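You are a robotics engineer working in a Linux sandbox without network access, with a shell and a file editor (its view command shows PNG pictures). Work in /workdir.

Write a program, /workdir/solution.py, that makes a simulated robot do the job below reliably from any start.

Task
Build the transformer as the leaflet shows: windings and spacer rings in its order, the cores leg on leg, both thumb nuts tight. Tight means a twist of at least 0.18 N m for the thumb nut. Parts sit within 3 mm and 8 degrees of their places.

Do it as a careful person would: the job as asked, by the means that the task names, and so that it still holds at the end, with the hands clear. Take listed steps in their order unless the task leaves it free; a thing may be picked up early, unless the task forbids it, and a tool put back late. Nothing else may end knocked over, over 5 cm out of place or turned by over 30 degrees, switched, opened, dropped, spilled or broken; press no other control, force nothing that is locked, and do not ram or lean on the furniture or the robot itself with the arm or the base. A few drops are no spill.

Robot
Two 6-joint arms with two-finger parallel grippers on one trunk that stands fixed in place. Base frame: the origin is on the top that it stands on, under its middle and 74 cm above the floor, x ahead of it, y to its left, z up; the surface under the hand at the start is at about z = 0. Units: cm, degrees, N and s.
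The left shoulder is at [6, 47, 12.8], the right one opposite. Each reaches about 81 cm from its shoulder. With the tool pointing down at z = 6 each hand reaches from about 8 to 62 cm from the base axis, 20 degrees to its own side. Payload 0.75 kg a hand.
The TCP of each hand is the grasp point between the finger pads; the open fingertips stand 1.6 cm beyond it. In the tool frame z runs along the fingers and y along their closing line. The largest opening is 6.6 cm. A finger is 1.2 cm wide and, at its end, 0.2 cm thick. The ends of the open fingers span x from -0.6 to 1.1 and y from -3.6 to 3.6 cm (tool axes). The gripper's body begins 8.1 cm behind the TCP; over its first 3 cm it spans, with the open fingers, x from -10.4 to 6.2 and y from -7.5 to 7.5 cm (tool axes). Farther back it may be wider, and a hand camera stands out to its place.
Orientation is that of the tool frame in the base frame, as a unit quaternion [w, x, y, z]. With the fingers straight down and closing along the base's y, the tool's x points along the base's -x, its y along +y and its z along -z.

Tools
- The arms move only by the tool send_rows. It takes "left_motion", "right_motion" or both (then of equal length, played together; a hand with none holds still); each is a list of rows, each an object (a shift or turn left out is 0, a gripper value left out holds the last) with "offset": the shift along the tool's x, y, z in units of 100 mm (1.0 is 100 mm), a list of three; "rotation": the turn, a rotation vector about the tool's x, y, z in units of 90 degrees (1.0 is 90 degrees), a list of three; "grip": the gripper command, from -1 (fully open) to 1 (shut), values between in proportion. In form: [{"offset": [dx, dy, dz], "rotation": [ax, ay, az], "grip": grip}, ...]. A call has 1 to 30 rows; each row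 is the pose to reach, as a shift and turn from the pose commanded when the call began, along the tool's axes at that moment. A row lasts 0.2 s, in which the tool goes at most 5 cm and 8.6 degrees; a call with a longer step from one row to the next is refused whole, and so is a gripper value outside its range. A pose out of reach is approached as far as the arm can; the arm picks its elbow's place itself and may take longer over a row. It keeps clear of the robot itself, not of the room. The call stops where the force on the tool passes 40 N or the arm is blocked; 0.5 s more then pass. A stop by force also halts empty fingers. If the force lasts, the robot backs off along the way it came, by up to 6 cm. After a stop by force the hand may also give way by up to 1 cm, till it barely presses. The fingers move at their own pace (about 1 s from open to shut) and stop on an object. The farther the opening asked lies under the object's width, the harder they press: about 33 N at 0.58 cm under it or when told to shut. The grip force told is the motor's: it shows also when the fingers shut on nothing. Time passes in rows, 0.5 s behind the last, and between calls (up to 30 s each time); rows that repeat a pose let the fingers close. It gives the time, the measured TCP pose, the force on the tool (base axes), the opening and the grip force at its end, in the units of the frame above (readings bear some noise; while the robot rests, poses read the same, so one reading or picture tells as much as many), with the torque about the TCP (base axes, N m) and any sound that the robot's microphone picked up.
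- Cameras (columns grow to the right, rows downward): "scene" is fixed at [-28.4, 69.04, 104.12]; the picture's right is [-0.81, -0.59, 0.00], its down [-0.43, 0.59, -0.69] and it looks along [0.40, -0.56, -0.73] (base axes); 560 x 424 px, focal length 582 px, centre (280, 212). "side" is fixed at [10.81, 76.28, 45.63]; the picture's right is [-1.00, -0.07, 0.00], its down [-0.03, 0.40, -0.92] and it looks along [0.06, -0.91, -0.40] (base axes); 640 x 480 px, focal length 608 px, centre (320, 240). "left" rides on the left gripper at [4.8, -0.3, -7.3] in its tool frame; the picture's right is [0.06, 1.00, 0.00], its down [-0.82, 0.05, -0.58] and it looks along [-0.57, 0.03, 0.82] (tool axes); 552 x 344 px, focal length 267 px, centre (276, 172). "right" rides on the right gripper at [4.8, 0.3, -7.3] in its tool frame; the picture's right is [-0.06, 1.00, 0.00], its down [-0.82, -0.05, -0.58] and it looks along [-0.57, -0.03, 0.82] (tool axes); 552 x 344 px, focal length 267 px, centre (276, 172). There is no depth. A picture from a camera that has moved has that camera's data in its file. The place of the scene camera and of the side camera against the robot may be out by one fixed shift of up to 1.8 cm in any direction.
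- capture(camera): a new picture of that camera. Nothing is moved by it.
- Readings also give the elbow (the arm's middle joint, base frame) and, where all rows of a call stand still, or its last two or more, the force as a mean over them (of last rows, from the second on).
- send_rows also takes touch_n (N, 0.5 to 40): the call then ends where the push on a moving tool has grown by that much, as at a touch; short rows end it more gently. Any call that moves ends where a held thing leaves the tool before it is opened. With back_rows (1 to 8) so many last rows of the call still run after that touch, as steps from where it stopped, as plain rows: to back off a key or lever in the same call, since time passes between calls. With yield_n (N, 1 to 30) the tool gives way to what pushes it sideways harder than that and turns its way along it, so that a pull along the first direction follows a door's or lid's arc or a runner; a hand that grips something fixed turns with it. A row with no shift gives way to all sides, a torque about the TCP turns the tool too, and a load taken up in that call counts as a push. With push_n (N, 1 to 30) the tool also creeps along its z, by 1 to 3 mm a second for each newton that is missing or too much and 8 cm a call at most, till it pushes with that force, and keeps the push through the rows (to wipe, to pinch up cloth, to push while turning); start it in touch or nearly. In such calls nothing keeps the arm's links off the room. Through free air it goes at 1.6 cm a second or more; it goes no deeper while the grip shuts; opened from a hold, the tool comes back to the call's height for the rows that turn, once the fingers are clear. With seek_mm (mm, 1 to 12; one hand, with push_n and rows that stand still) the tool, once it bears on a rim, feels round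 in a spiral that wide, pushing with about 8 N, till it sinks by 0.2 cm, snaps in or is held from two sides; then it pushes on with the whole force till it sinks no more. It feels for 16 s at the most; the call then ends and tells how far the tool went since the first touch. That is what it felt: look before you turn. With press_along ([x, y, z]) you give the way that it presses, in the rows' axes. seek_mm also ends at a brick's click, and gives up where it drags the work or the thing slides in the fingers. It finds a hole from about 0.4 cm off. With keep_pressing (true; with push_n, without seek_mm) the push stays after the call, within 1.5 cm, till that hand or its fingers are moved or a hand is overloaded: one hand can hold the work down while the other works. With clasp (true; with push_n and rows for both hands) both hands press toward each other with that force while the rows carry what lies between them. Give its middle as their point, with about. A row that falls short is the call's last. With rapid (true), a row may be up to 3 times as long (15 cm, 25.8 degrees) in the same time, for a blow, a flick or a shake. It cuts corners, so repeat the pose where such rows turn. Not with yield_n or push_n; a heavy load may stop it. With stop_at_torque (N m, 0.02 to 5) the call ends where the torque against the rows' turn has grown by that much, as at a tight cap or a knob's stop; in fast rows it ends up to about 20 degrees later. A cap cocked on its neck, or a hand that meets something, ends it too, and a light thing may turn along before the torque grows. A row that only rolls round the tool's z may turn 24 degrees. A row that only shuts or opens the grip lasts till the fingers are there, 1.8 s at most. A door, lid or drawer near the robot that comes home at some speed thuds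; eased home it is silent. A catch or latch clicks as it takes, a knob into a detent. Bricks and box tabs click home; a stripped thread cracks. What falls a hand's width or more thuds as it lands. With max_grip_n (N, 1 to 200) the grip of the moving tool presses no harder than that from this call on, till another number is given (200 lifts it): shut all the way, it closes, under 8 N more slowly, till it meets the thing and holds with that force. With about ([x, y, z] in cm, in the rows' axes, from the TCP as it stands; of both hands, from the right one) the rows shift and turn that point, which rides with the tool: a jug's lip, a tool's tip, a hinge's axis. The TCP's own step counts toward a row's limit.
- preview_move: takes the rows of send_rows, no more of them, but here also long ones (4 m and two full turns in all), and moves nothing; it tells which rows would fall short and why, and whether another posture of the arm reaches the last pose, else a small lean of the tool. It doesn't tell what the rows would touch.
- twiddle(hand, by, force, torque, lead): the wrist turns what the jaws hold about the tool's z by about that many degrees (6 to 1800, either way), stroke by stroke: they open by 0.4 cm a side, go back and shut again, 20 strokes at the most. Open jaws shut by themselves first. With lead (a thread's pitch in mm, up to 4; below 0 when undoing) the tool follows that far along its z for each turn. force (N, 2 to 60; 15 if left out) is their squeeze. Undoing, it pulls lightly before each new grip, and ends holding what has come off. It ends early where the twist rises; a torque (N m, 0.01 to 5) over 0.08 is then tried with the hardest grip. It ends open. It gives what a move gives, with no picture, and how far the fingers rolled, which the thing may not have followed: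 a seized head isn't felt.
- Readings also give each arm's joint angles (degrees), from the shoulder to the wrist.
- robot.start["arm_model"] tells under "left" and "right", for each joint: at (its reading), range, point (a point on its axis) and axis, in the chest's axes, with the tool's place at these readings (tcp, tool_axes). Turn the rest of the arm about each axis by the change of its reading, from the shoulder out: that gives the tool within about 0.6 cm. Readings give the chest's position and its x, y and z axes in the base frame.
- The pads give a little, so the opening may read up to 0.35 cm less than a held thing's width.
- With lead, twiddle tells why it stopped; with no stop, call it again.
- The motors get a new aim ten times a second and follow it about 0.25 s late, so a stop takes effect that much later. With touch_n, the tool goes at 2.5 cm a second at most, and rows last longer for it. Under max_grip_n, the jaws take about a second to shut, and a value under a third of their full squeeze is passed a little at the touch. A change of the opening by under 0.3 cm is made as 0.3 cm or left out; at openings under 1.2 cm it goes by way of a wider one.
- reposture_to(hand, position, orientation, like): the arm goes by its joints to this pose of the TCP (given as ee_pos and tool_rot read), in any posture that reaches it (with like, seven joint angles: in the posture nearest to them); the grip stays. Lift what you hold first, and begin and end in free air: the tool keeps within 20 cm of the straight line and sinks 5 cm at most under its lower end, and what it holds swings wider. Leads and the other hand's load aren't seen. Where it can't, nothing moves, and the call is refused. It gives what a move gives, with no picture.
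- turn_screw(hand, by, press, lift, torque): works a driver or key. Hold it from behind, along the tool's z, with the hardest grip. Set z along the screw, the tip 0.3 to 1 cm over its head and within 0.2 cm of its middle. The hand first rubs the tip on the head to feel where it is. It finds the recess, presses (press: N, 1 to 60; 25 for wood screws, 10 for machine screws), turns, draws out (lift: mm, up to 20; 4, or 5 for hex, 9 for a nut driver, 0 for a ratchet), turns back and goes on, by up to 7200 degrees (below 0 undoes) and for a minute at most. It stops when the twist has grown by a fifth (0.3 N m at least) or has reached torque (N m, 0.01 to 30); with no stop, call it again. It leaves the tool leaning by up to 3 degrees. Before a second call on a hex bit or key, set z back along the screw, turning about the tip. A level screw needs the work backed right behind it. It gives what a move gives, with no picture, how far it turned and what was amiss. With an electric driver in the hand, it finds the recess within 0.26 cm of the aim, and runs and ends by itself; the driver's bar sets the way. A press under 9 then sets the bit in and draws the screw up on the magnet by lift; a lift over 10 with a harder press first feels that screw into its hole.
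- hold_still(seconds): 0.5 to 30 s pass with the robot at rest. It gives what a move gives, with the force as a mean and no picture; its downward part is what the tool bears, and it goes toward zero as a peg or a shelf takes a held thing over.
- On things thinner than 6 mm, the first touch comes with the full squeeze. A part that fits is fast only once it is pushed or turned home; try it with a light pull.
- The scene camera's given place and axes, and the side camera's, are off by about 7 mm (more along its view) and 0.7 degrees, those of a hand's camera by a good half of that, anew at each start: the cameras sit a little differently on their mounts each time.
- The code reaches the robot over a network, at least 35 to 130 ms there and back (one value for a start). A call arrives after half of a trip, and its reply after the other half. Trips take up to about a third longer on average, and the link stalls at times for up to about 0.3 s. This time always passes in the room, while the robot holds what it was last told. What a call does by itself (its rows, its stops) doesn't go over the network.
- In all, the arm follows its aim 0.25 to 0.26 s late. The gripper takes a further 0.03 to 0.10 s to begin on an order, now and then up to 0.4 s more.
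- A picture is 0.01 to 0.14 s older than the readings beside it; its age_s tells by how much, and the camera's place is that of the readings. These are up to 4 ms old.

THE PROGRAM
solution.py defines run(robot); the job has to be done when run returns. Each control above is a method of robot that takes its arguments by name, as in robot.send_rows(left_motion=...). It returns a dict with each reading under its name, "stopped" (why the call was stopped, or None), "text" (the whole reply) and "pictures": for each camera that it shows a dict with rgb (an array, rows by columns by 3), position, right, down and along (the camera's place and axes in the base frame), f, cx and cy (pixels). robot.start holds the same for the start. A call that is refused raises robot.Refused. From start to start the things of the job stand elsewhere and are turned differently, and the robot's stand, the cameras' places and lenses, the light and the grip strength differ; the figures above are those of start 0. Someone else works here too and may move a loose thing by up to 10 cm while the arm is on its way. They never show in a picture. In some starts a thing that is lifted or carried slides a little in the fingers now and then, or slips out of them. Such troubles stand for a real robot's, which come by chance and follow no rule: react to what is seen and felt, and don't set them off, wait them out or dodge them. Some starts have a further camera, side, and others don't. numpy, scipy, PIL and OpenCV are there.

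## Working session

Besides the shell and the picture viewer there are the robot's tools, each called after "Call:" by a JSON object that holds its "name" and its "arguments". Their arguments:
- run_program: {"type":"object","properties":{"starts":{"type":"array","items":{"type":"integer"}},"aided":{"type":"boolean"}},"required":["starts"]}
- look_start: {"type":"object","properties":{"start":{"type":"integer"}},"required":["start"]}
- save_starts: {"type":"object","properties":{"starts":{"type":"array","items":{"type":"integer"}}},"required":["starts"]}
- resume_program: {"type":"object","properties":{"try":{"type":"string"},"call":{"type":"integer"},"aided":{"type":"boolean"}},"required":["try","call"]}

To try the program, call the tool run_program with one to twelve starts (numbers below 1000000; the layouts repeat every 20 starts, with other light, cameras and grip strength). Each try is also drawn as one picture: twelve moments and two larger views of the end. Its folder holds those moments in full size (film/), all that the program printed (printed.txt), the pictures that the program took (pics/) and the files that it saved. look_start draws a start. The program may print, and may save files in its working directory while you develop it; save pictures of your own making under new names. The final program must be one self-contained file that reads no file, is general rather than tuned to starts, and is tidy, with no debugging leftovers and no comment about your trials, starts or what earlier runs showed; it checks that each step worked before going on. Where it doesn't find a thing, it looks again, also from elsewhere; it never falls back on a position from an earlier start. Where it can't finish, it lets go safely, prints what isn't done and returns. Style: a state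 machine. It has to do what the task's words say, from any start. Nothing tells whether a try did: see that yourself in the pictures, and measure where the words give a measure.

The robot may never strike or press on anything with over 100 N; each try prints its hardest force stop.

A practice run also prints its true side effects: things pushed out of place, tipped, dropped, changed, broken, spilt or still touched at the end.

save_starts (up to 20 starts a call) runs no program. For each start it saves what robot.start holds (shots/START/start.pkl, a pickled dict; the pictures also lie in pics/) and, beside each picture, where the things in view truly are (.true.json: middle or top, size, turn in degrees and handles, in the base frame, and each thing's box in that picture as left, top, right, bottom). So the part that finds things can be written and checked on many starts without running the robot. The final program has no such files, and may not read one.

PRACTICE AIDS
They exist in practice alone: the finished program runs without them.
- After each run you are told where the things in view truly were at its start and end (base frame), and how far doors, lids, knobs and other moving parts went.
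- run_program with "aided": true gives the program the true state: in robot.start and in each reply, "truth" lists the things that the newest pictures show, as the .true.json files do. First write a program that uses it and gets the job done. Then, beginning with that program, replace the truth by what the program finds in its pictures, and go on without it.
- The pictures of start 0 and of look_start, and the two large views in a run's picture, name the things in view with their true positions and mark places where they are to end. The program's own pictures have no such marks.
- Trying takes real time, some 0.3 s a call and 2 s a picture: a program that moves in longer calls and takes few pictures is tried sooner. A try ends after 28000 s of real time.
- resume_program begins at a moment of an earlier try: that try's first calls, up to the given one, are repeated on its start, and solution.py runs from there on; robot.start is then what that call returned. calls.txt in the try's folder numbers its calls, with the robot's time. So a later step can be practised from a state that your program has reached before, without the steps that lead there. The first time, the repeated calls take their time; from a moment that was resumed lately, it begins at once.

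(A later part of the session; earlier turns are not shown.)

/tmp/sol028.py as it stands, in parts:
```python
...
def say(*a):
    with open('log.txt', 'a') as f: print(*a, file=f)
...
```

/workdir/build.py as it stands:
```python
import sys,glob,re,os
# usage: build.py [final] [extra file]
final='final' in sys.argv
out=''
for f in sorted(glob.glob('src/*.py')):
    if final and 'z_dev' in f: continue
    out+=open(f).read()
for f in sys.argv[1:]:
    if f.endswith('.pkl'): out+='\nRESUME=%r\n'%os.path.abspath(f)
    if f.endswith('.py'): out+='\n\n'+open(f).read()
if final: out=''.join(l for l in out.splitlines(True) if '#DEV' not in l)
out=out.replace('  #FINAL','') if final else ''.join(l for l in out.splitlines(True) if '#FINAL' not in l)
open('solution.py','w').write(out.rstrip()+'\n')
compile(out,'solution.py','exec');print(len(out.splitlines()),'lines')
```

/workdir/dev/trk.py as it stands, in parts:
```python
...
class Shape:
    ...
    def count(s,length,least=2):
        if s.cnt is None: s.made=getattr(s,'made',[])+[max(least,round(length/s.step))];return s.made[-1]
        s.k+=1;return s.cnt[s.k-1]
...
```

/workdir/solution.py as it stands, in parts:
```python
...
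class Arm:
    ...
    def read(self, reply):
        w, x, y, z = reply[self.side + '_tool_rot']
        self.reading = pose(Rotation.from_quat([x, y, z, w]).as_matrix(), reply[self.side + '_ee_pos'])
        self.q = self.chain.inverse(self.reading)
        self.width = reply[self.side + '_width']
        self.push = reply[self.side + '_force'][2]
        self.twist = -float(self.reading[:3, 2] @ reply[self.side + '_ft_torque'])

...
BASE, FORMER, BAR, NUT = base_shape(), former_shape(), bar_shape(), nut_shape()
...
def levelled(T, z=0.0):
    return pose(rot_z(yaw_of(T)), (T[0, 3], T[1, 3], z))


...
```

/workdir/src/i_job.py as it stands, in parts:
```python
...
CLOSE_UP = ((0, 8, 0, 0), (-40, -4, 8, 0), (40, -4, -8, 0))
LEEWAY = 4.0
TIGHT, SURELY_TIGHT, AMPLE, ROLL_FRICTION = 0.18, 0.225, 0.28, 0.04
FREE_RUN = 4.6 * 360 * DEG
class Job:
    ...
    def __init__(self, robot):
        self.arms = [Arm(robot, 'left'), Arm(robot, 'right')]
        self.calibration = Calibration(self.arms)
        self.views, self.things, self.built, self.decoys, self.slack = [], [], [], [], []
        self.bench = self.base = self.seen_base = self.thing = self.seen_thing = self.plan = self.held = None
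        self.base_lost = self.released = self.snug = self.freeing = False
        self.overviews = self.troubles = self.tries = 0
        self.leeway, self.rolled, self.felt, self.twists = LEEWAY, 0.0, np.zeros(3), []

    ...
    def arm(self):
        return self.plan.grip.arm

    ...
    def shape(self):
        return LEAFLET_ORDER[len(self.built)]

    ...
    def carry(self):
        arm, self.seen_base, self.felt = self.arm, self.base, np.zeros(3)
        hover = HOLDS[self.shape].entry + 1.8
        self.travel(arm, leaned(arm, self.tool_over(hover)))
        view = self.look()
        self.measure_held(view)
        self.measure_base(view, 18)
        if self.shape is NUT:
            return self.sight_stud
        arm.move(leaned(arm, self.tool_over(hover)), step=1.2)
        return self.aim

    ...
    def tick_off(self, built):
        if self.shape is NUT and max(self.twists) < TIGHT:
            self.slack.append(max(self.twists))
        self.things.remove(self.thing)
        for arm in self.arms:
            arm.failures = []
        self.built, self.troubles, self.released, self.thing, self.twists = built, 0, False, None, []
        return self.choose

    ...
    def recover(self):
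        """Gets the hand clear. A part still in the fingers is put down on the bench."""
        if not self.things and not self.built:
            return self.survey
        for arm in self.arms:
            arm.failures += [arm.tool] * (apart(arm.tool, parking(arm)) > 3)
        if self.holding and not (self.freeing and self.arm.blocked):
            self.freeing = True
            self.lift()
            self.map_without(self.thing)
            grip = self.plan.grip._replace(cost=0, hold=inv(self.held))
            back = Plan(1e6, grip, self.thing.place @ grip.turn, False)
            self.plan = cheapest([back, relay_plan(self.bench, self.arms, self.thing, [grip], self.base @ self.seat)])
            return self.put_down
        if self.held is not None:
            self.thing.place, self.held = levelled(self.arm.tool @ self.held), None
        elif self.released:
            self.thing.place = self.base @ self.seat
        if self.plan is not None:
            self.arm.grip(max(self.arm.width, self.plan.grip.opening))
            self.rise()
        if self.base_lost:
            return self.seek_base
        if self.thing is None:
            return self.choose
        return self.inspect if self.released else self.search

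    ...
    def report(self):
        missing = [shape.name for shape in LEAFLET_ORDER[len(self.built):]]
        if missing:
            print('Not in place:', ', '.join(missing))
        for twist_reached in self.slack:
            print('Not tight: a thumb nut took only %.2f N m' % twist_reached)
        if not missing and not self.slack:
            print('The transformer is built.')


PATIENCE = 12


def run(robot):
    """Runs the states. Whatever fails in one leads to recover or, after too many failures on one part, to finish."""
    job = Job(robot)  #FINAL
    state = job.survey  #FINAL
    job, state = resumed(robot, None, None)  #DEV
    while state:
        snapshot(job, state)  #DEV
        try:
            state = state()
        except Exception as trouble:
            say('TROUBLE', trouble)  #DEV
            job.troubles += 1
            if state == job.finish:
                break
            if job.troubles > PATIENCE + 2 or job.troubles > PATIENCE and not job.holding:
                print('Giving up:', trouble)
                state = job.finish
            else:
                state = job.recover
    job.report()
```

Call:
{"name": "run_program", "arguments": {"starts": [102,106,107,117,119,121,123,125,128,129,136,153]}}

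```text
start 102: the program ran to its end; ended at 1041 s after 586 calls; force stops 0; side effects: none; picture: runs/035_start102/film.png
truly, at the start (base frame, cm): transformer base middle [23.3, -2.5, 4.4], turned -84.0 degrees; ferrite core middle [37.3, 6.6, 1.6], turned 121.0 degrees; ferrite core middle [14.8, 12.7, 1.6], turned -81.0 degrees; coil former middle [30.0, 29.6, 2.2], turned 74.0 degrees; copper winding middle [1.9, 9.9, 0.7], turned 45.0 degrees; spacer ring middle [23.1, -21.4, 1.6], turned -62.0 degrees; taped winding middle [25.5, 16.4, 0.6], turned 176.0 degrees; spacer ring middle [26.5, -27.7, 1.6], turned -62.0 degrees; red winding middle [29.4, -18.0, 1.8], turned -62.0 degrees; clamp bar middle [12.6, -2.1, 0.5], turned -70.0 degrees; thumb nut middle [14.1, -37.4, 0.7], turned 90.0 degrees; thumb nut middle [34.4, -4.6, 0.7], turned 0.0 degrees; transformer leaflet middle [52.2, 10.6, 13.3], turned -93.0 degrees; ribbed parts rest middle [27.9, -22.9, 0.7], turned -62.0 degrees; orange fuse middle [25.9, 39.0, 2.6], turned -90.0 degrees; yellow fuse middle [29.9, 39.0, 2.6], turned -90.0 degrees
truly, at the end (base frame, cm): transformer base middle [23.0, -2.1, 4.4], turned -91.0 degrees; ferrite core middle [22.9, -2.1, 2.4], turned 89.0 degrees; ferrite core middle [22.9, -2.2, 5.5], turned -90.0 degrees; coil former middle [22.9, -2.1, 3.9], turned 21.0 degrees; copper winding middle [22.9, -2.1, 2.6], turned -88.0 degrees; spacer ring middle [22.8, -2.1, 4.9], turned -1.0 degrees; taped winding middle [22.8, -2.1, 4.2], turned 146.0 degrees; spacer ring middle [22.9, -2.1, 3.4], turned 1.0 degrees; red winding middle [22.9, -2.2, 5.5], turned 2.0 degrees; clamp bar middle [23.0, -2.1, 7.5], turned -91.0 degrees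; thumb nut middle [23.0, 2.9, 8.6], turned -154.0 degrees; thumb nut middle [22.9, -7.1, 8.6], turned -11.0 degrees; yellow fuse middle [29.9, 39.0, 2.6], turned -90.0 degrees; control card middle [34.3, 39.0, 3.2], turned -90.0 degrees; orange fuse middle [29.9, 45.4, 2.6], turned -90.0 degrees; driver card middle [34.3, 45.4, 3.2], turned -90.0 degrees
The transformer is built.

start 106: the program ran to its end; ended at 1144 s after 652 calls; force stops 0; side effects: none; picture: runs/035_start106/film.png
truly, at the start (base frame, cm): transformer base middle [28.0, 5.9, 4.4], turned -160.0 degrees; ferrite core middle [44.8, 33.9, 1.6], turned 162.0 degrees; ferrite core middle [23.8, 18.4, 1.6], turned -61.0 degrees; coil former middle [16.4, 26.5, 2.2], turned -147.0 degrees; copper winding middle [34.0, 26.5, 0.7], turned -102.0 degrees; spacer ring middle [28.5, -12.8, 1.6], turned -98.0 degrees; taped winding middle [35.3, 19.1, 0.6], turned -21.0 degrees; spacer ring middle [27.6, -20.0, 1.6], turned -98.0 degrees; red winding middle [35.7, -13.8, 1.8], turned -98.0 degrees; clamp bar middle [8.5, 12.6, 0.5], turned -67.0 degrees; thumb nut middle [49.6, -20.2, 0.7], turned 53.0 degrees; thumb nut middle [12.8, -4.2, 0.7], turned 150.0 degrees; yellow fuse middle [29.9, 44.0, 2.6], turned -90.0 degrees; orange fuse middle [25.9, 44.0, 2.6], turned -90.0 degrees; control card middle [34.3, 44.0, 3.2], turned -90.0 degrees; orange fuse middle [29.9, 50.4, 2.6], turned -90.0 degrees
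truly, at the end (base frame, cm): transformer base middle [27.8, 5.9, 4.4], turned -159.0 degrees; ferrite core middle [27.8, 5.9, 2.4], turned -159.0 degrees; ferrite core middle [27.8, 5.9, 5.5], turned 20.0 degrees; coil former middle [27.8, 5.9, 3.9], turned -67.0 degrees; copper winding middle [27.8, 6.0, 2.6], turned -45.0 degrees; spacer ring middle [27.8, 5.9, 4.9], turned 108.0 degrees; taped winding middle [27.8, 5.9, 4.2], turned 63.0 degrees; spacer ring middle [27.8, 6.0, 3.4], turned 110.0 degrees; red winding middle [27.8, 5.8, 5.5], turned -65.0 degrees; clamp bar middle [27.7, 5.9, 7.5], turned 20.0 degrees; thumb nut middle [23.1, 4.1, 8.6], turned -106.0 degrees; thumb nut middle [32.4, 7.7, 8.6], turned 162.0 degrees; yellow fuse middle [29.9, 44.0, 2.6], turned -90.0 degrees; control card middle [34.3, 44.0, 3.2], turned -90.0 degrees; orange fuse middle [25.9, 44.0, 2.6], turned -90.0 degrees; orange fuse middle [29.9, 50.4, 2.6], turned -90.0 degrees
The transformer is built.

start 107: the program ran to its end; ended at 988 s after 595 calls; force stops 0; side effects: none; picture: runs/035_start107/film.png
truly, at the start (base frame, cm): transformer base middle [23.4, -1.1, 4.4], turned 63.0 degrees; ferrite core middle [34.2, 13.0, 1.6], turned -154.0 degrees; ferrite core middle [18.5, 15.8, 1.6], turned -128.0 degrees; coil former middle [43.1, 11.8, 2.2], turned -10.0 degrees; copper winding middle [47.7, 1.1, 0.7], turned 130.0 degrees; spacer ring middle [36.2, -13.9, 1.6], turned -93.0 degrees; taped winding middle [35.2, 6.5, 0.6], turned 79.0 degrees; spacer ring middle [35.9, -21.1, 1.6], turned -93.0 degrees; red winding middle [43.4, -14.2, 1.8], turned -93.0 degrees; clamp bar middle [24.8, -21.5, 0.5], turned -71.0 degrees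; thumb nut middle [39.9, -5.5, 0.7], turned 154.0 degrees; thumb nut middle [51.8, -20.8, 0.7], turned -47.0 degrees; ribbed parts rest middle [39.7, -17.6, 0.7], turned -93.0 degrees; orange fuse middle [35.9, 39.0, 2.6], turned -90.0 degrees; short terminal block middle [31.5, 39.0, 2.4], turned -90.0 degrees; yellow fuse middle [39.9, 39.0, 2.6], turned -90.0 degrees
truly, at the end (base frame, cm): transformer base middle [23.5, -1.3, 4.4], turned 62.0 degrees; ferrite core middle [23.5, -1.2, 2.4], turned 62.0 degrees; ferrite core middle [23.6, -1.2, 5.5], turned -118.0 degrees; coil former middle [23.5, -1.3, 3.9], turned -84.0 degrees; copper winding middle [23.5, -1.3, 2.6], turned -162.0 degrees; spacer ring middle [23.5, -1.3, 4.9], turned -43.0 degrees; taped winding middle [23.6, -1.3, 4.2], turned 20.0 degrees; spacer ring middle [23.5, -1.3, 3.4], turned -26.0 degrees; red winding middle [23.5, -1.3, 5.5], turned -28.0 degrees; clamp bar middle [23.6, -1.2, 7.5], turned -118.0 degrees; thumb nut middle [21.2, -5.7, 8.6], turned 160.0 degrees; thumb nut middle [25.8, 3.2, 8.6], turned -175.0 degrees; yellow fuse middle [39.9, 39.0, 2.6], turned -90.0 degrees; orange fuse middle [35.9, 45.4, 2.6], turned -90.0 degrees; orange fuse middle [39.9, 45.4, 2.6], turned -90.0 degrees; long terminal block middle [31.5, 45.4, 2.4], turned -90.0 degrees
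The transformer is built.

start 117: the program ran to its end; ended at 1030 s after 600 calls; force stops 0; side effects: none; picture: runs/035_start117/film.png
truly, at the start (base frame, cm): transformer base middle [31.0, 2.5, 4.4], turned 47.0 degrees; ferrite core middle [37.8, 25.5, 1.6], turned -72.0 degrees; ferrite core middle [26.4, 16.1, 1.6], turned -123.0 degrees; coil former middle [36.2, 15.9, 2.2], turned 115.0 degrees; copper winding middle [46.8, 20.8, 0.7], turned -156.0 degrees; spacer ring middle [29.5, -12.9, 1.6], turned -96.0 degrees; taped winding middle [14.1, 28.1, 0.6], turned -52.0 degrees; spacer ring middle [28.7, -20.1, 1.6], turned -96.0 degrees; red winding middle [36.7, -13.7, 1.8], turned -96.0 degrees; clamp bar middle [35.1, -33.9, 0.5], turned 160.0 degrees; thumb nut middle [44.7, -5.5, 0.7], turned -59.0 degrees; thumb nut middle [16.3, -17.8, 0.7], turned -96.0 degrees; ribbed parts rest middle [32.7, -16.9, 0.7], turned -96.0 degrees; orange fuse middle [35.9, 39.0, 2.6], turned -90.0 degrees; short terminal block middle [31.5, 39.0, 2.4], turned -90.0 degrees; yellow fuse middle [39.9, 39.0, 2.6], turned -90.0 degrees
truly, at the end (base frame, cm): transformer base middle [30.9, 2.7, 4.4], turned 47.0 degrees; ferrite core middle [30.9, 2.7, 2.4], turned -134.0 degrees; ferrite core middle [30.9, 2.6, 5.5], turned -134.0 degrees; coil former middle [30.9, 2.6, 3.9], turned 20.0 degrees; copper winding middle [30.9, 2.6, 2.6], turned 138.0 degrees; spacer ring middle [30.8, 2.6, 4.9], turned -45.0 degrees; taped winding middle [30.8, 2.7, 4.2], turned -112.0 degrees; spacer ring middle [30.8, 2.6, 3.4], turned -46.0 degrees; red winding middle [30.9, 2.6, 5.5], turned -45.0 degrees; clamp bar middle [30.9, 2.7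, 7.5], turned -133.0 degrees; thumb nut middle [34.4, 6.3, 8.6], turned -139.0 degrees; thumb nut middle [27.5, -0.9, 8.6], turned -112.0 degrees; short terminal block middle [31.5, 39.0, 2.4], turned -90.0 degrees; kitting block middle [37.8, 42.2, 1.4], turned -90.0 degrees; ribbed parts rest middle [32.7, -16.9, 0.7], turned -96.0 degrees
The transformer is built.

start 119: the program ran to its end; ended at 950 s after 579 calls; force stops 0; side effects: none; picture: runs/035_start119/film.png
truly, at the start (base frame, cm): transformer base middle [23.0, 0.4, 4.4], turned 26.0 degrees; ferrite core middle [46.0, -3.8, 1.6], turned -84.0 degrees; ferrite core middle [39.0, 20.0, 1.6], turned -101.0 degrees; coil former middle [15.6, 15.9, 2.2], turned -176.0 degrees; copper winding middle [37.9, 12.3, 0.7], turned 134.0 degrees; spacer ring middle [43.8, -17.7, 1.6], turned -85.0 degrees; taped winding middle [10.0, 4.3, 0.6], turned -102.0 degrees; spacer ring middle [44.4, -24.8, 1.6], turned -85.0 degrees; red winding middle [51.0, -17.1, 1.8], turned -85.0 degrees; clamp bar middle [16.0, -14.0, 0.5], turned 20.0 degrees; thumb nut middle [29.3, -11.0, 0.7], turned -18.0 degrees; thumb nut middle [34.1, -26.5, 0.7], turned -60.0 degrees; ribbed parts rest middle [47.7, -21.0, 0.7], turned -85.0 degrees; orange fuse middle [35.9, 39.0, 2.6], turned -90.0 degrees; short terminal block middle [31.5, 39.0, 2.4], turned -90.0 degrees; yellow fuse middle [39.9, 39.0, 2.6], turned -90.0 degrees
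truly, at the end (base frame, cm): transformer base middle [22.9, -0.1, 4.4], turned 24.0 degrees; ferrite core middle [22.9, 0.0, 2.4], turned -156.0 degrees; ferrite core middle [22.8, 0.0, 5.5], turned -156.0 degrees; coil former middle [22.8, -0.1, 3.9], turned 101.0 degrees; copper winding middle [22.9, -0.1, 2.6], turned 45.0 degrees; spacer ring middle [22.8, -0.1, 4.9], turned -63.0 degrees; taped winding middle [22.9, 0.0, 4.2], turned -138.0 degrees; spacer ring middle [22.8, 0.0, 3.4], turned -62.0 degrees; red winding middle [22.8, -0.1, 5.5], turned 120.0 degrees; clamp bar middle [22.8, 0.0, 7.5], turned 24.0 degrees; thumb nut middle [27.4, 2.0, 8.6], turned -27.0 degrees; thumb nut middle [18.3, -2.1, 8.6], turned -30.0 degrees; orange fuse middle [35.9, 39.0, 2.6], turned -90.0 degrees; orange fuse middle [35.9, 45.4, 2.6], turned -90.0 degrees; yellow fuse middle [39.9, 39.0, 2.6], turned -90.0 degrees; short terminal block middle [31.5, 39.0, 2.4], turned -90.0 degrees
The transformer is built.

start 121: the program ran to its end; ended at 1101 s after 663 calls; force stops 0; side effects: none; picture: runs/035_start121/film.png
truly, at the start (base frame, cm): transformer base middle [29.0, -0.3, 4.4], turned -29.0 degrees; ferrite core middle [16.7, -9.3, 1.6], turned 105.0 degrees; ferrite core middle [25.9, 17.7, 1.6], turned -76.0 degrees; coil former middle [26.9, -13.3, 2.2], turned 43.0 degrees; copper winding middle [39.5, -15.9, 0.7], turned 83.0 degrees; spacer ring middle [32.7, -24.9, 1.6], turned -90.0 degrees; taped winding middle [12.0, 8.1, 0.6], turned 105.0 degrees; spacer ring middle [32.7, -32.1, 1.6], turned -90.0 degrees; red winding middle [39.9, -24.9, 1.8], turned -90.0 degrees; clamp bar middle [17.3, -20.0, 0.5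], turned -116.0 degrees; thumb nut middle [32.7, -43.1, 0.7], turned -119.0 degrees; thumb nut middle [17.8, -33.4, 0.7], turned 39.0 degrees; ribbed parts rest middle [36.3, -28.5, 0.7], turned -90.0 degrees; yellow fuse middle [34.9, 29.0, 2.6], turned -90.0 degrees; orange fuse middle [30.9, 29.0, 2.6], turned -90.0 degrees; control card middle [39.3, 29.0, 3.2], turned -90.0 degrees
truly, at the end (base frame, cm): transformer base middle [29.0, -0.7, 4.4], turned -33.0 degrees; ferrite core middle [28.9, -0.7, 2.4], turned 147.0 degrees; ferrite core middle [29.0, -0.7, 5.5], turned -33.0 degrees; coil former middle [29.0, -0.7, 3.9], turned 131.0 degrees; copper winding middle [28.9, -0.6, 2.6], turned 132.0 degrees; spacer ring middle [29.0, -0.7, 4.9], turned 62.0 degrees; taped winding middle [29.0, -0.7, 4.2], turned -177.0 degrees; spacer ring middle [29.0, -0.7, 3.4], turned 57.0 degrees; red winding middle [29.0, -0.7, 5.5], turned -121.0 degrees; clamp bar middle [28.9, -0.6, 7.5], turned -33.0 degrees; thumb nut middle [33.2, -3.4, 8.6], turned -85.0 degrees; thumb nut middle [24.8, 2.1, 8.6], turned -102.0 degrees; orange fuse middle [34.9, 35.4, 2.6], turned -90.0 degrees; orange fuse middle [30.9, 35.4, 2.6], turned -90.0 degrees; driver card middle [39.3, 35.4, 3.2], turned -90.0 degrees; long terminal block middle [26.5, 35.4, 2.4], turned -90.0 degrees
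The transformer is built.

start 123: the program ran to its end; ended at 1063 s after 635 calls; force stops 0; side effects: none; picture: runs/035_start123/film.png
truly, at the start (base frame, cm): transformer base middle [33.0, -14.2, 4.4], turned 18.0 degrees; ferrite core middle [45.1, 16.6, 1.6], turned 175.0 degrees; ferrite core middle [11.1, 3.1, 1.6], turned -100.0 degrees; coil former middle [32.2, 1.2, 2.2], turned -24.0 degrees; copper winding middle [21.9, -2.3, 0.7], turned -172.0 degrees; spacer ring middle [30.0, -29.2, 1.6], turned -94.0 degrees; taped winding middle [12.0, -4.5, 0.6], turned 23.0 degrees; spacer ring middle [29.5, -36.4, 1.6], turned -94.0 degrees; red winding middle [37.2, -29.6, 1.8], turned -94.0 degrees; clamp bar middle [17.6, -26.1, 0.5], turned -101.0 degrees; thumb nut middle [43.7, -44.9, 0.7], turned -114.0 degrees; thumb nut middle [18.9, -39.4, 0.7], turned -118.0 degrees; driver card middle [39.3, 35.4, 3.2], turned -90.0 degrees; orange fuse middle [34.9, 35.4, 2.6], turned -90.0 degrees; orange fuse middle [30.9, 35.4, 2.6], turned -90.0 degrees; power board leaflet middle [58.2, 56.0, 13.3], turned -90.0 degrees
truly, at the end (base frame, cm): transformer base middle [33.2, -14.5, 4.4], turned 21.0 degrees; ferrite core middle [33.2, -14.5, 2.4], turned -160.0 degrees; ferrite core middle [33.2, -14.5, 5.5], turned -159.0 degrees; coil former middle [33.2, -14.5, 3.9], turned -54.0 degrees; copper winding middle [33.2, -14.5, 2.6], turned 138.0 degrees; spacer ring middle [33.2, -14.5, 4.9], turned -70.0 degrees; taped winding middle [33.2, -14.6, 4.2], turned -78.0 degrees; spacer ring middle [33.2, -14.5, 3.4], turned -67.0 degrees; red winding middle [33.2, -14.5, 5.5], turned -64.0 degrees; clamp bar middle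 [33.2, -14.5, 7.5], turned -159.0 degrees; thumb nut middle [28.5, -16.3, 8.6], turned -68.0 degrees; thumb nut middle [37.8, -12.7, 8.6], turned 177.0 degrees; orange fuse middle [34.9, 35.4, 2.6], turned -90.0 degrees; orange fuse middle [30.9, 35.4, 2.6], turned -90.0 degrees; driver card middle [39.3, 35.4, 3.2], turned -90.0 degrees; long terminal block middle [26.5, 35.4, 2.4], turned -90.0 degrees
The transformer is built.

start 125: the program ran to its end; ended at 1075 s after 633 calls; force stops 0; side effects: none; picture: runs/035_start125/film.png
truly, at the start (base frame, cm): 
truly, at the end (base frame, cm): transformer base middle [35.5, -9.8, 4.4], turned -119.0 degrees; ferrite core middle [35.6, -9.9, 2.4], turned -119.0 degrees; ferrite core middle [35.5, -10.0, 5.5], turned -119.0 degrees; coil former middle [35.5, -9.9, 3.9], turned -13.0 degrees; copper winding middle [35.5, -10.0, 2.6], turned 12.0 degrees; spacer ring middle [35.5, -9.9, 4.9], turned -30.0 degrees; taped winding middle [35.5, -9.9, 4.2], turned -158.0 degrees; spacer ring middle [35.5, -9.9, 3.4], turned -29.0 degrees; red winding middle [35.5, -10.0, 5.5], turned -25.0 degrees; clamp bar middle [35.6, -9.8, 7.5], turned -119.0 degrees; thumb nut middle [33.1, -14.2, 8.6], turned -57.0 degrees; thumb nut middle [38.0, -5.5, 8.6], turned 90.0 degrees; orange fuse middle [34.9, 35.4, 2.6], turned -90.0 degrees; orange fuse middle [30.9, 35.4, 2.6], turned -90.0 degrees; driver card middle [39.3, 35.4, 3.2], turned -90.0 degrees; long terminal block middle [26.5, 35.4, 2.4], turned -90.0 degrees
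The transformer is built.

start 128: the program ran to its end; ended at 1061 s after 589 calls; force stops 0; side effects: none; picture: runs/035_start128/film.png
truly, at the start (base frame, cm): transformer base middle [32.7, -7.1, 4.4], turned 48.0 degrees; ferrite core middle [8.5, 17.4, 1.6], turned -172.0 degrees; ferrite core middle [24.7, 16.2, 1.6], turned -80.0 degrees; coil former middle [13.0, 10.1, 2.2], turned -127.0 degrees; copper winding middle [26.0, 5.3, 0.7], turned -69.0 degrees; spacer ring middle [26.7, -29.5, 1.6], turned -77.0 degrees; taped winding middle [55.9, 7.4, 0.6], turned 13.0 degrees; spacer ring middle [28.3, -36.5, 1.6], turned -77.0 degrees; red winding middle [33.7, -27.8, 1.8], turned -77.0 degrees; clamp bar middle [11.3, -7.6, 0.5], turned -53.0 degrees; thumb nut middle [29.8, -20.0, 0.7], turned 46.0 degrees; thumb nut middle [15.9, -19.3, 0.7], turned 179.0 degrees; orange fuse middle [30.9, 29.0, 2.6], turned -90.0 degrees; yellow fuse middle [34.9, 29.0, 2.6], turned -90.0 degrees; control card middle [39.3, 29.0, 3.2], turned -90.0 degrees; short terminal block middle [26.5, 29.0, 2.4], turned -90.0 degrees
truly, at the end (base frame, cm): transformer base middle [32.7, -7.2, 4.4], turned 48.0 degrees; ferrite core middle [32.7, -7.2, 2.4], turned -132.0 degrees; ferrite core middle [32.6, -7.1, 5.5], turned 47.0 degrees; coil former middle [32.6, -7.2, 3.9], turned -156.0 degrees; copper winding middle [32.6, -7.2, 2.6], turned -108.0 degrees; spacer ring middle [32.7, -7.1, 4.9], turned -39.0 degrees; taped winding middle [32.6, -7.2, 4.2], turned -67.0 degrees; spacer ring middle [32.6, -7.2, 3.4], turned -41.0 degrees; red winding middle [32.7, -7.2, 5.5], turned -38.0 degrees; clamp bar middle [32.7, -7.1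, 7.5], turned 48.0 degrees; thumb nut middle [29.3, -10.9, 8.6], turned 52.0 degrees; thumb nut middle [36.1, -3.5, 8.6], turned 162.0 degrees; orange fuse middle [34.9, 35.4, 2.6], turned -90.0 degrees; orange fuse middle [30.9, 35.4, 2.6], turned -90.0 degrees; driver card middle [39.3, 35.4, 3.2], turned -90.0 degrees; yellow fuse middle [34.9, 29.0, 2.6], turned -90.0 degrees
The transformer is built.

start 129: the program ran to its end; ended at 1011 s after 606 calls; force stops 0; side effects: none; picture: runs/035_start129/film.png
truly, at the start (base frame, cm): transformer base middle [27.6, 3.5, 4.4], turned 115.0 degrees; ferrite core middle [17.7, 17.3, 1.6], turned 96.0 degrees; ferrite core middle [31.3, 34.7, 1.6], turned -72.0 degrees; coil former middle [19.6, 27.9, 2.2], turned -169.0 degrees; copper winding middle [11.7, 7.6, 0.7], turned -91.0 degrees; spacer ring middle [22.0, -12.8, 1.6], turned -85.0 degrees; taped winding middle [27.4, 24.8, 0.6], turned -5.0 degrees; spacer ring middle [22.6, -20.0, 1.6], turned -85.0 degrees; red winding middle [29.2, -12.3, 1.8], turned -85.0 degrees; clamp bar middle [10.1, -19.7, 0.5], turned 56.0 degrees; thumb nut middle [36.7, -27.0, 0.7], turned 149.0 degrees; thumb nut middle [13.6, -3.1, 0.7], turned 76.0 degrees; ribbed parts rest middle [25.9, -16.1, 0.7], turned -85.0 degrees; transformer leaflet middle [50.1, 7.0, 13.3], turned -92.0 degrees; yellow fuse middle [29.9, 44.0, 2.6], turned -90.0 degrees; control card middle [34.3, 44.0, 3.2], turned -90.0 degrees
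truly, at the end (base frame, cm): transformer base middle [27.3, 3.5, 4.4], turned 113.0 degrees; ferrite core middle [27.4, 3.5, 2.4], turned 113.0 degrees; ferrite core middle [27.4, 3.5, 5.5], turned -67.0 degrees; coil former middle [27.4, 3.5, 3.9], turned -176.0 degrees; copper winding middle [27.4, 3.6, 2.6], turned -81.0 degrees; spacer ring middle [27.4, 3.5, 4.9], turned 7.0 degrees; taped winding middle [27.4, 3.5, 4.2], turned -29.0 degrees; spacer ring middle [27.4, 3.5, 3.4], turned 22.0 degrees; red winding middle [27.3, 3.5, 5.5], turned 24.0 degrees; clamp bar middle [27.3, 3.4, 7.5], turned 113.0 degrees; thumb nut middle [29.3, -1.1, 8.6], turned 157.0 degrees; thumb nut middle [25.4, 8.1, 8.6], turned 91.0 degrees; yellow fuse middle [29.9, 44.0, 2.6], turned -90.0 degrees; control card middle [34.3, 44.0, 3.2], turned -90.0 degrees; orange fuse middle [25.9, 44.0, 2.6], turned -90.0 degrees; short terminal block middle [21.5, 44.0, 2.4], turned -90.0 degrees
The transformer is built.

start 136: the program ran to its end; ended at 1001 s after 611 calls; force stops 0; side effects: none; picture: runs/035_start136/film.png
truly, at the start (base frame, cm): 
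truly, at the end (base frame, cm): transformer base middle [32.3, -6.7, 4.4], turned 8.0 degrees; ferrite core middle [32.4, -6.7, 2.4], turned 8.0 degrees; ferrite core middle [32.4, -6.7, 5.5], turned -173.0 degrees; coil former middle [32.4, -6.7, 3.9], turned 113.0 degrees; copper winding middle [32.5, -6.8, 2.6], turned -127.0 degrees; spacer ring middle [32.5, -6.7, 4.9], turned -82.0 degrees; taped winding middle [32.5, -6.7, 4.2], turned 87.0 degrees; spacer ring middle [32.5, -6.7, 3.4], turned -82.0 degrees; red winding middle [32.4, -6.7, 5.5], turned 111.0 degrees; clamp bar middle [32.4, -6.7, 7.5], turned -172.0 degrees; thumb nut middle [27.4, -7.4, 8.6], turned -146.0 degrees; thumb nut middle [37.3, -6.1, 8.6], turned -179.0 degrees; orange fuse middle [34.9, 40.4, 2.6], turned -90.0 degrees; orange fuse middle [30.9, 40.4, 2.6], turned -90.0 degrees; yellow fuse middle [34.9, 34.0, 2.6], turned -90.0 degrees; driver card middle [39.3, 40.4, 3.2], turned -90.0 degrees
The transformer is built.

start 153: the program ran to its end; ended at 1000 s after 588 calls; force stops 0; side effects: none; picture: runs/035_start153/film.png
truly, at the start (base frame, cm): 
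truly, at the end (base frame, cm): transformer base middle [37.0, -3.8, 4.4], turned -12.0 degrees; ferrite core middle [37.0, -3.8, 2.4], turned 168.0 degrees; ferrite core middle [36.9, -3.8, 5.5], turned -13.0 degrees; coil former middle [36.9, -3.8, 3.9], turned 154.0 degrees; copper winding middle [36.9, -3.7, 2.6], turned -161.0 degrees; spacer ring middle [36.9, -3.7, 4.9], turned -103.0 degrees; taped winding middle [36.9, -3.8, 4.2], turned -138.0 degrees; spacer ring middle [36.9, -3.7, 3.4], turned -102.0 degrees; red winding middle [36.9, -3.7, 5.5], turned 84.0 degrees; clamp bar middle [36.9, -3.8, 7.5], turned 168.0 degrees; thumb nut middle [32.1, -2.8, 8.6], turned 127.0 degrees; thumb nut middle [41.9, -4.9, 8.6], turned 141.0 degrees; orange fuse middle [35.9, 40.4, 2.6], turned -90.0 degrees; orange fuse middle [39.9, 40.4, 2.6], turned -90.0 degrees; orange fuse middle [35.9, 34.0, 2.6], turned -90.0 degrees; long terminal block middle [31.5, 40.4, 2.4], turned -90.0 degrees
The transformer is built.
```

```bash
cd /workdir; cp solution.py dev/final_035.py; ls runs/035_start106 | head; ls runs/035_start106/pics | wc -l; head -c 1200 runs/035_start106/calls.txt; echo; tail -n 30 runs/035_start106/calls.txt | cut -c1-200; du -sh runs
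```

```text
calls.txt
film
film.png
pics
printed.txt
solution.py
280
1 1.4 s send_rows
2 3.0 s send_rows
3 5.2 s send_rows
4 5.2 s capture
5 6.4 s send_rows
6 6.4 s capture
7 7.6 s send_rows
8 7.7 s capture
9 9.0 s send_rows
10 9.0 s capture
11 10.2 s send_rows
12 10.3 s capture
13 11.5 s send_rows
14 11.5 s capture
15 12.7 s send_rows
16 12.8 s capture
17 15.2 s send_rows
18 17.2 s send_rows
19 17.3 s capture
20 18.3 s send_rows
21 18.4 s capture
22 19.5 s send_rows
23 19.6 s capture
24 20.8 s send_rows
25 20.8 s capture
26 22.0 s send_rows
27 22.1 s capture
28 23.2 s send_rows
29 23.3 s capture
30 24.5 s send_rows
31 24.6 s capture
32 26.5 s send_rows
33 41.2 s send_rows
34 44.1 s send_rows
35 44.2 s capture
36 50.3 s send_rows
37 50.3 s capture
38 56.6 s send_rows
39 56.7 s capture
40 64.1 s send_rows
41 64.2 s capture
42 70.6 s send_rows
43 70.6 s capture
44 76.9 s send_rows
45 83.1 s send_rows
46 83.2 s capture
47 89.7 s send_rows
48 89.7 s capture
49 97.9 s send_rows
50 97.9 s capture
51 106.4 s send_rows
52 106.5 s capture
53 113.3 s send_rows
54 113.3 s capture
55 141.1 s send_rows
56 143.9 s send_rows
57 146.8 s send_rows
58 146.8 s capture
59 149.2 s send_rows
60 150.4 s send_rows
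61 151.7 s send_rows
62 153.7 s send_rows
63 155.3 s send_r
623 1101.1 s send_rows
624 1102.9 s send_rows
625 1107.8 s send_rows
626 1109.6 s send_rows
627 1111.0 s send_rows
628 1111.0 s capture
629 1112.3 s send_rows
630 1113.4 s send_rows
631 1114.6 s send_rows
632 1115.9 s send_rows
633 1117.0 s send_rows
634 1118.2 s send_rows
635 1119.6 s send_rows
636 1120.7 s send_rows
637 1121.4 s send_rows
638 1122.2 s send_rows
639 1123.0 s send_rows
640 1123.7 s send_rows
641 1124.5 s send_rows
642 1125.3 s send_rows
643 1126.0 s send_rows
644 1126.8 s send_rows
645 1127.6 s send_rows
646 1129.1 s send_rows
647 1130.5 s send_rows
648 1137.0 s send_rows
649 1137.1 s capture
650 1138.9 s send_rows
651 1142.3 s send_rows
652 1143.5 s send_rows
7.6G	runs
```

View /workdir/runs/035_start153/film.png

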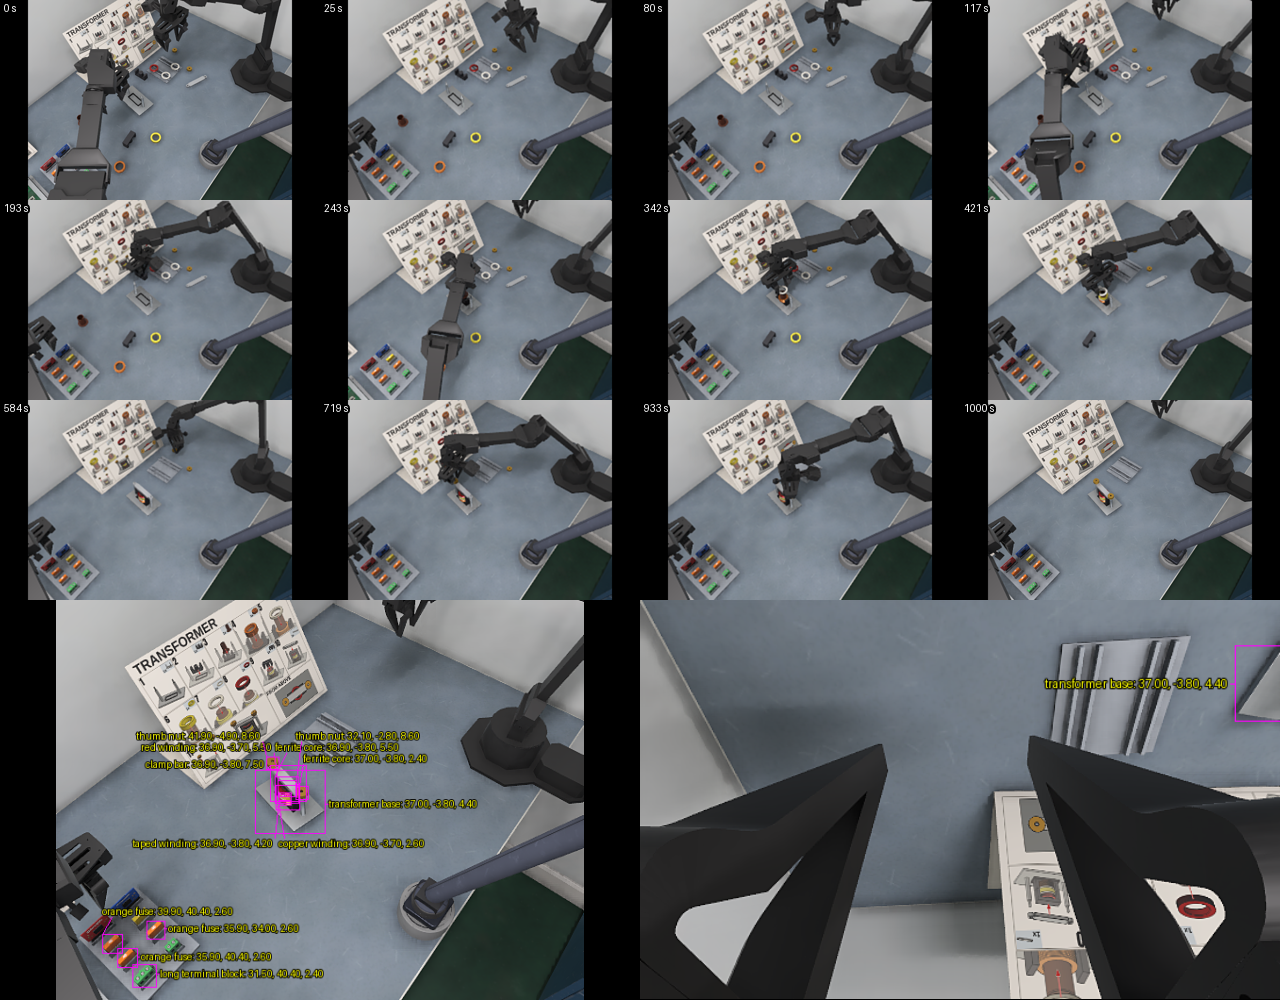

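```bash
cd /workdir && python3 - <<'E'
p='src/i_job.py';s=open(p).read()
def rep(a,b):
    global s
    assert s.count(a)==1,a
    s=s.replace(a,b)
rep("self.views, self.things, self.built, self.decoys, self.slack = [], [], [], [], []","self.views, self.things, self.built, self.decoys, self.tightness = [], [], [], [], []")
rep('''        if self.shape is NUT and max(self.twists) < TIGHT:
            self.slack.append(max(self.twists))
''','''        if self.shape is NUT:
            self.tightness.append(max(self.twists))
''')
rep('''        for twist_reached in self.slack:
            print('Not tight: a thumb nut took only %.2f N m' % twist_reached)
        if not missing and not self.slack:
''','''        for reached in self.tightness:
            print('A thumb nut is %s: %.2f N m.' % ('tight' if reached >= TIGHT else 'not tight', reached))
        if not missing and min(self.tightness) >= TIGHT:
''')
rep('''        if self.held is not None:
            self.thing.place, self.held = levelled(self.arm.tool @ self.held), None
''','''        if self.held is not None:
            print('The %s is %s.' % (self.thing.shape.name, 'let go' if self.holding else 'no longer in the fingers'))
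            self.thing.place, self.held = levelled(self.arm.tool @ self.held), None
''')
rep('''            say('TROUBLE', trouble)  #DEV
            job.troubles += 1
''','''            say('TROUBLE', trouble, '' if isinstance(trouble, Trouble) else __import__('traceback').format_exc())  #DEV
            print('Setback:', trouble)
            job.troubles += 1
''')
rep('''            if job.troubles > PATIENCE + 2 or job.troubles > PATIENCE and not job.holding:
                print('Giving up:', trouble)
                state = job.finish
            else:
                state = job.recover
''','''            state = job.finish if job.troubles > PATIENCE + 2 * job.holding else job.recover
''')
rep('''PATIENCE = 12


def run''','''def run''')
rep("LEEWAY = 4.0\n","LEEWAY, PATIENCE = 4.0, 12\n")
open(p,'w').write(s)
E
python3 build.py final && python3 dev/lint.py solution.py && tail -42 solution.py && python3 build.py; rm -rf runs/035_*/pics runs/02[0-9]_*/pics; du -sh runs
```

```text
2430 lines
unused globals ['run']
unused attrs set()
long lines 0 120
blank runs []
            tightened = self.twists and off[2, 3] < 0.45
            return self.tick_off(self.built + [(shape, self.seat)]) if tightened else self.reach_nut
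        if flat(off[:3, 3]) < 0.35 and abs(off[2, 3]) < 0.28 and same_way(shape, off, np.eye(4), 6 * DEG):
            return self.tick_off(self.built + [(shape, self.seat)])
        return self.choose

    # ------------------------------------------------------------ the end

    def finish(self):
        """Lets go of whatever is held, takes the hands clear and tells what is not done."""
        if self.plan is not None:
            self.held = None
            self.arm.grip(max(self.arm.width, self.plan.grip.opening))
            self.rise()
        for arm in self.arms:
            arm.move(leaned(arm, at_height(arm.tool, max(arm.tool[2, 3], 16))), parking(arm))
        return None

    def report(self):
        missing = [shape.name for shape in LEAFLET_ORDER[len(self.built):]]
        if missing:
            print('Not in place:', ', '.join(missing))
        for reached in self.tightness:
            print('A thumb nut is %s: %.2f N m.' % ('tight' if reached >= TIGHT else 'not tight', reached))
        if not missing and min(self.tightness) >= TIGHT:
            print('The transformer is built.')


def run(robot):
    """Runs the states. Whatever fails in one leads to recover or, after too many failures on one part, to finish."""
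    job = Job(robot)
    state = job.survey
    while state:
        try:
            state = state()
        except Exception as trouble:
            print('Setback:', trouble)
            job.troubles += 1
            if state == job.finish:
                break
            state = job.finish if job.troubles > PATIENCE + 2 * job.holding else job.recover
    job.report()
2546 lines
7.2G	runs
```

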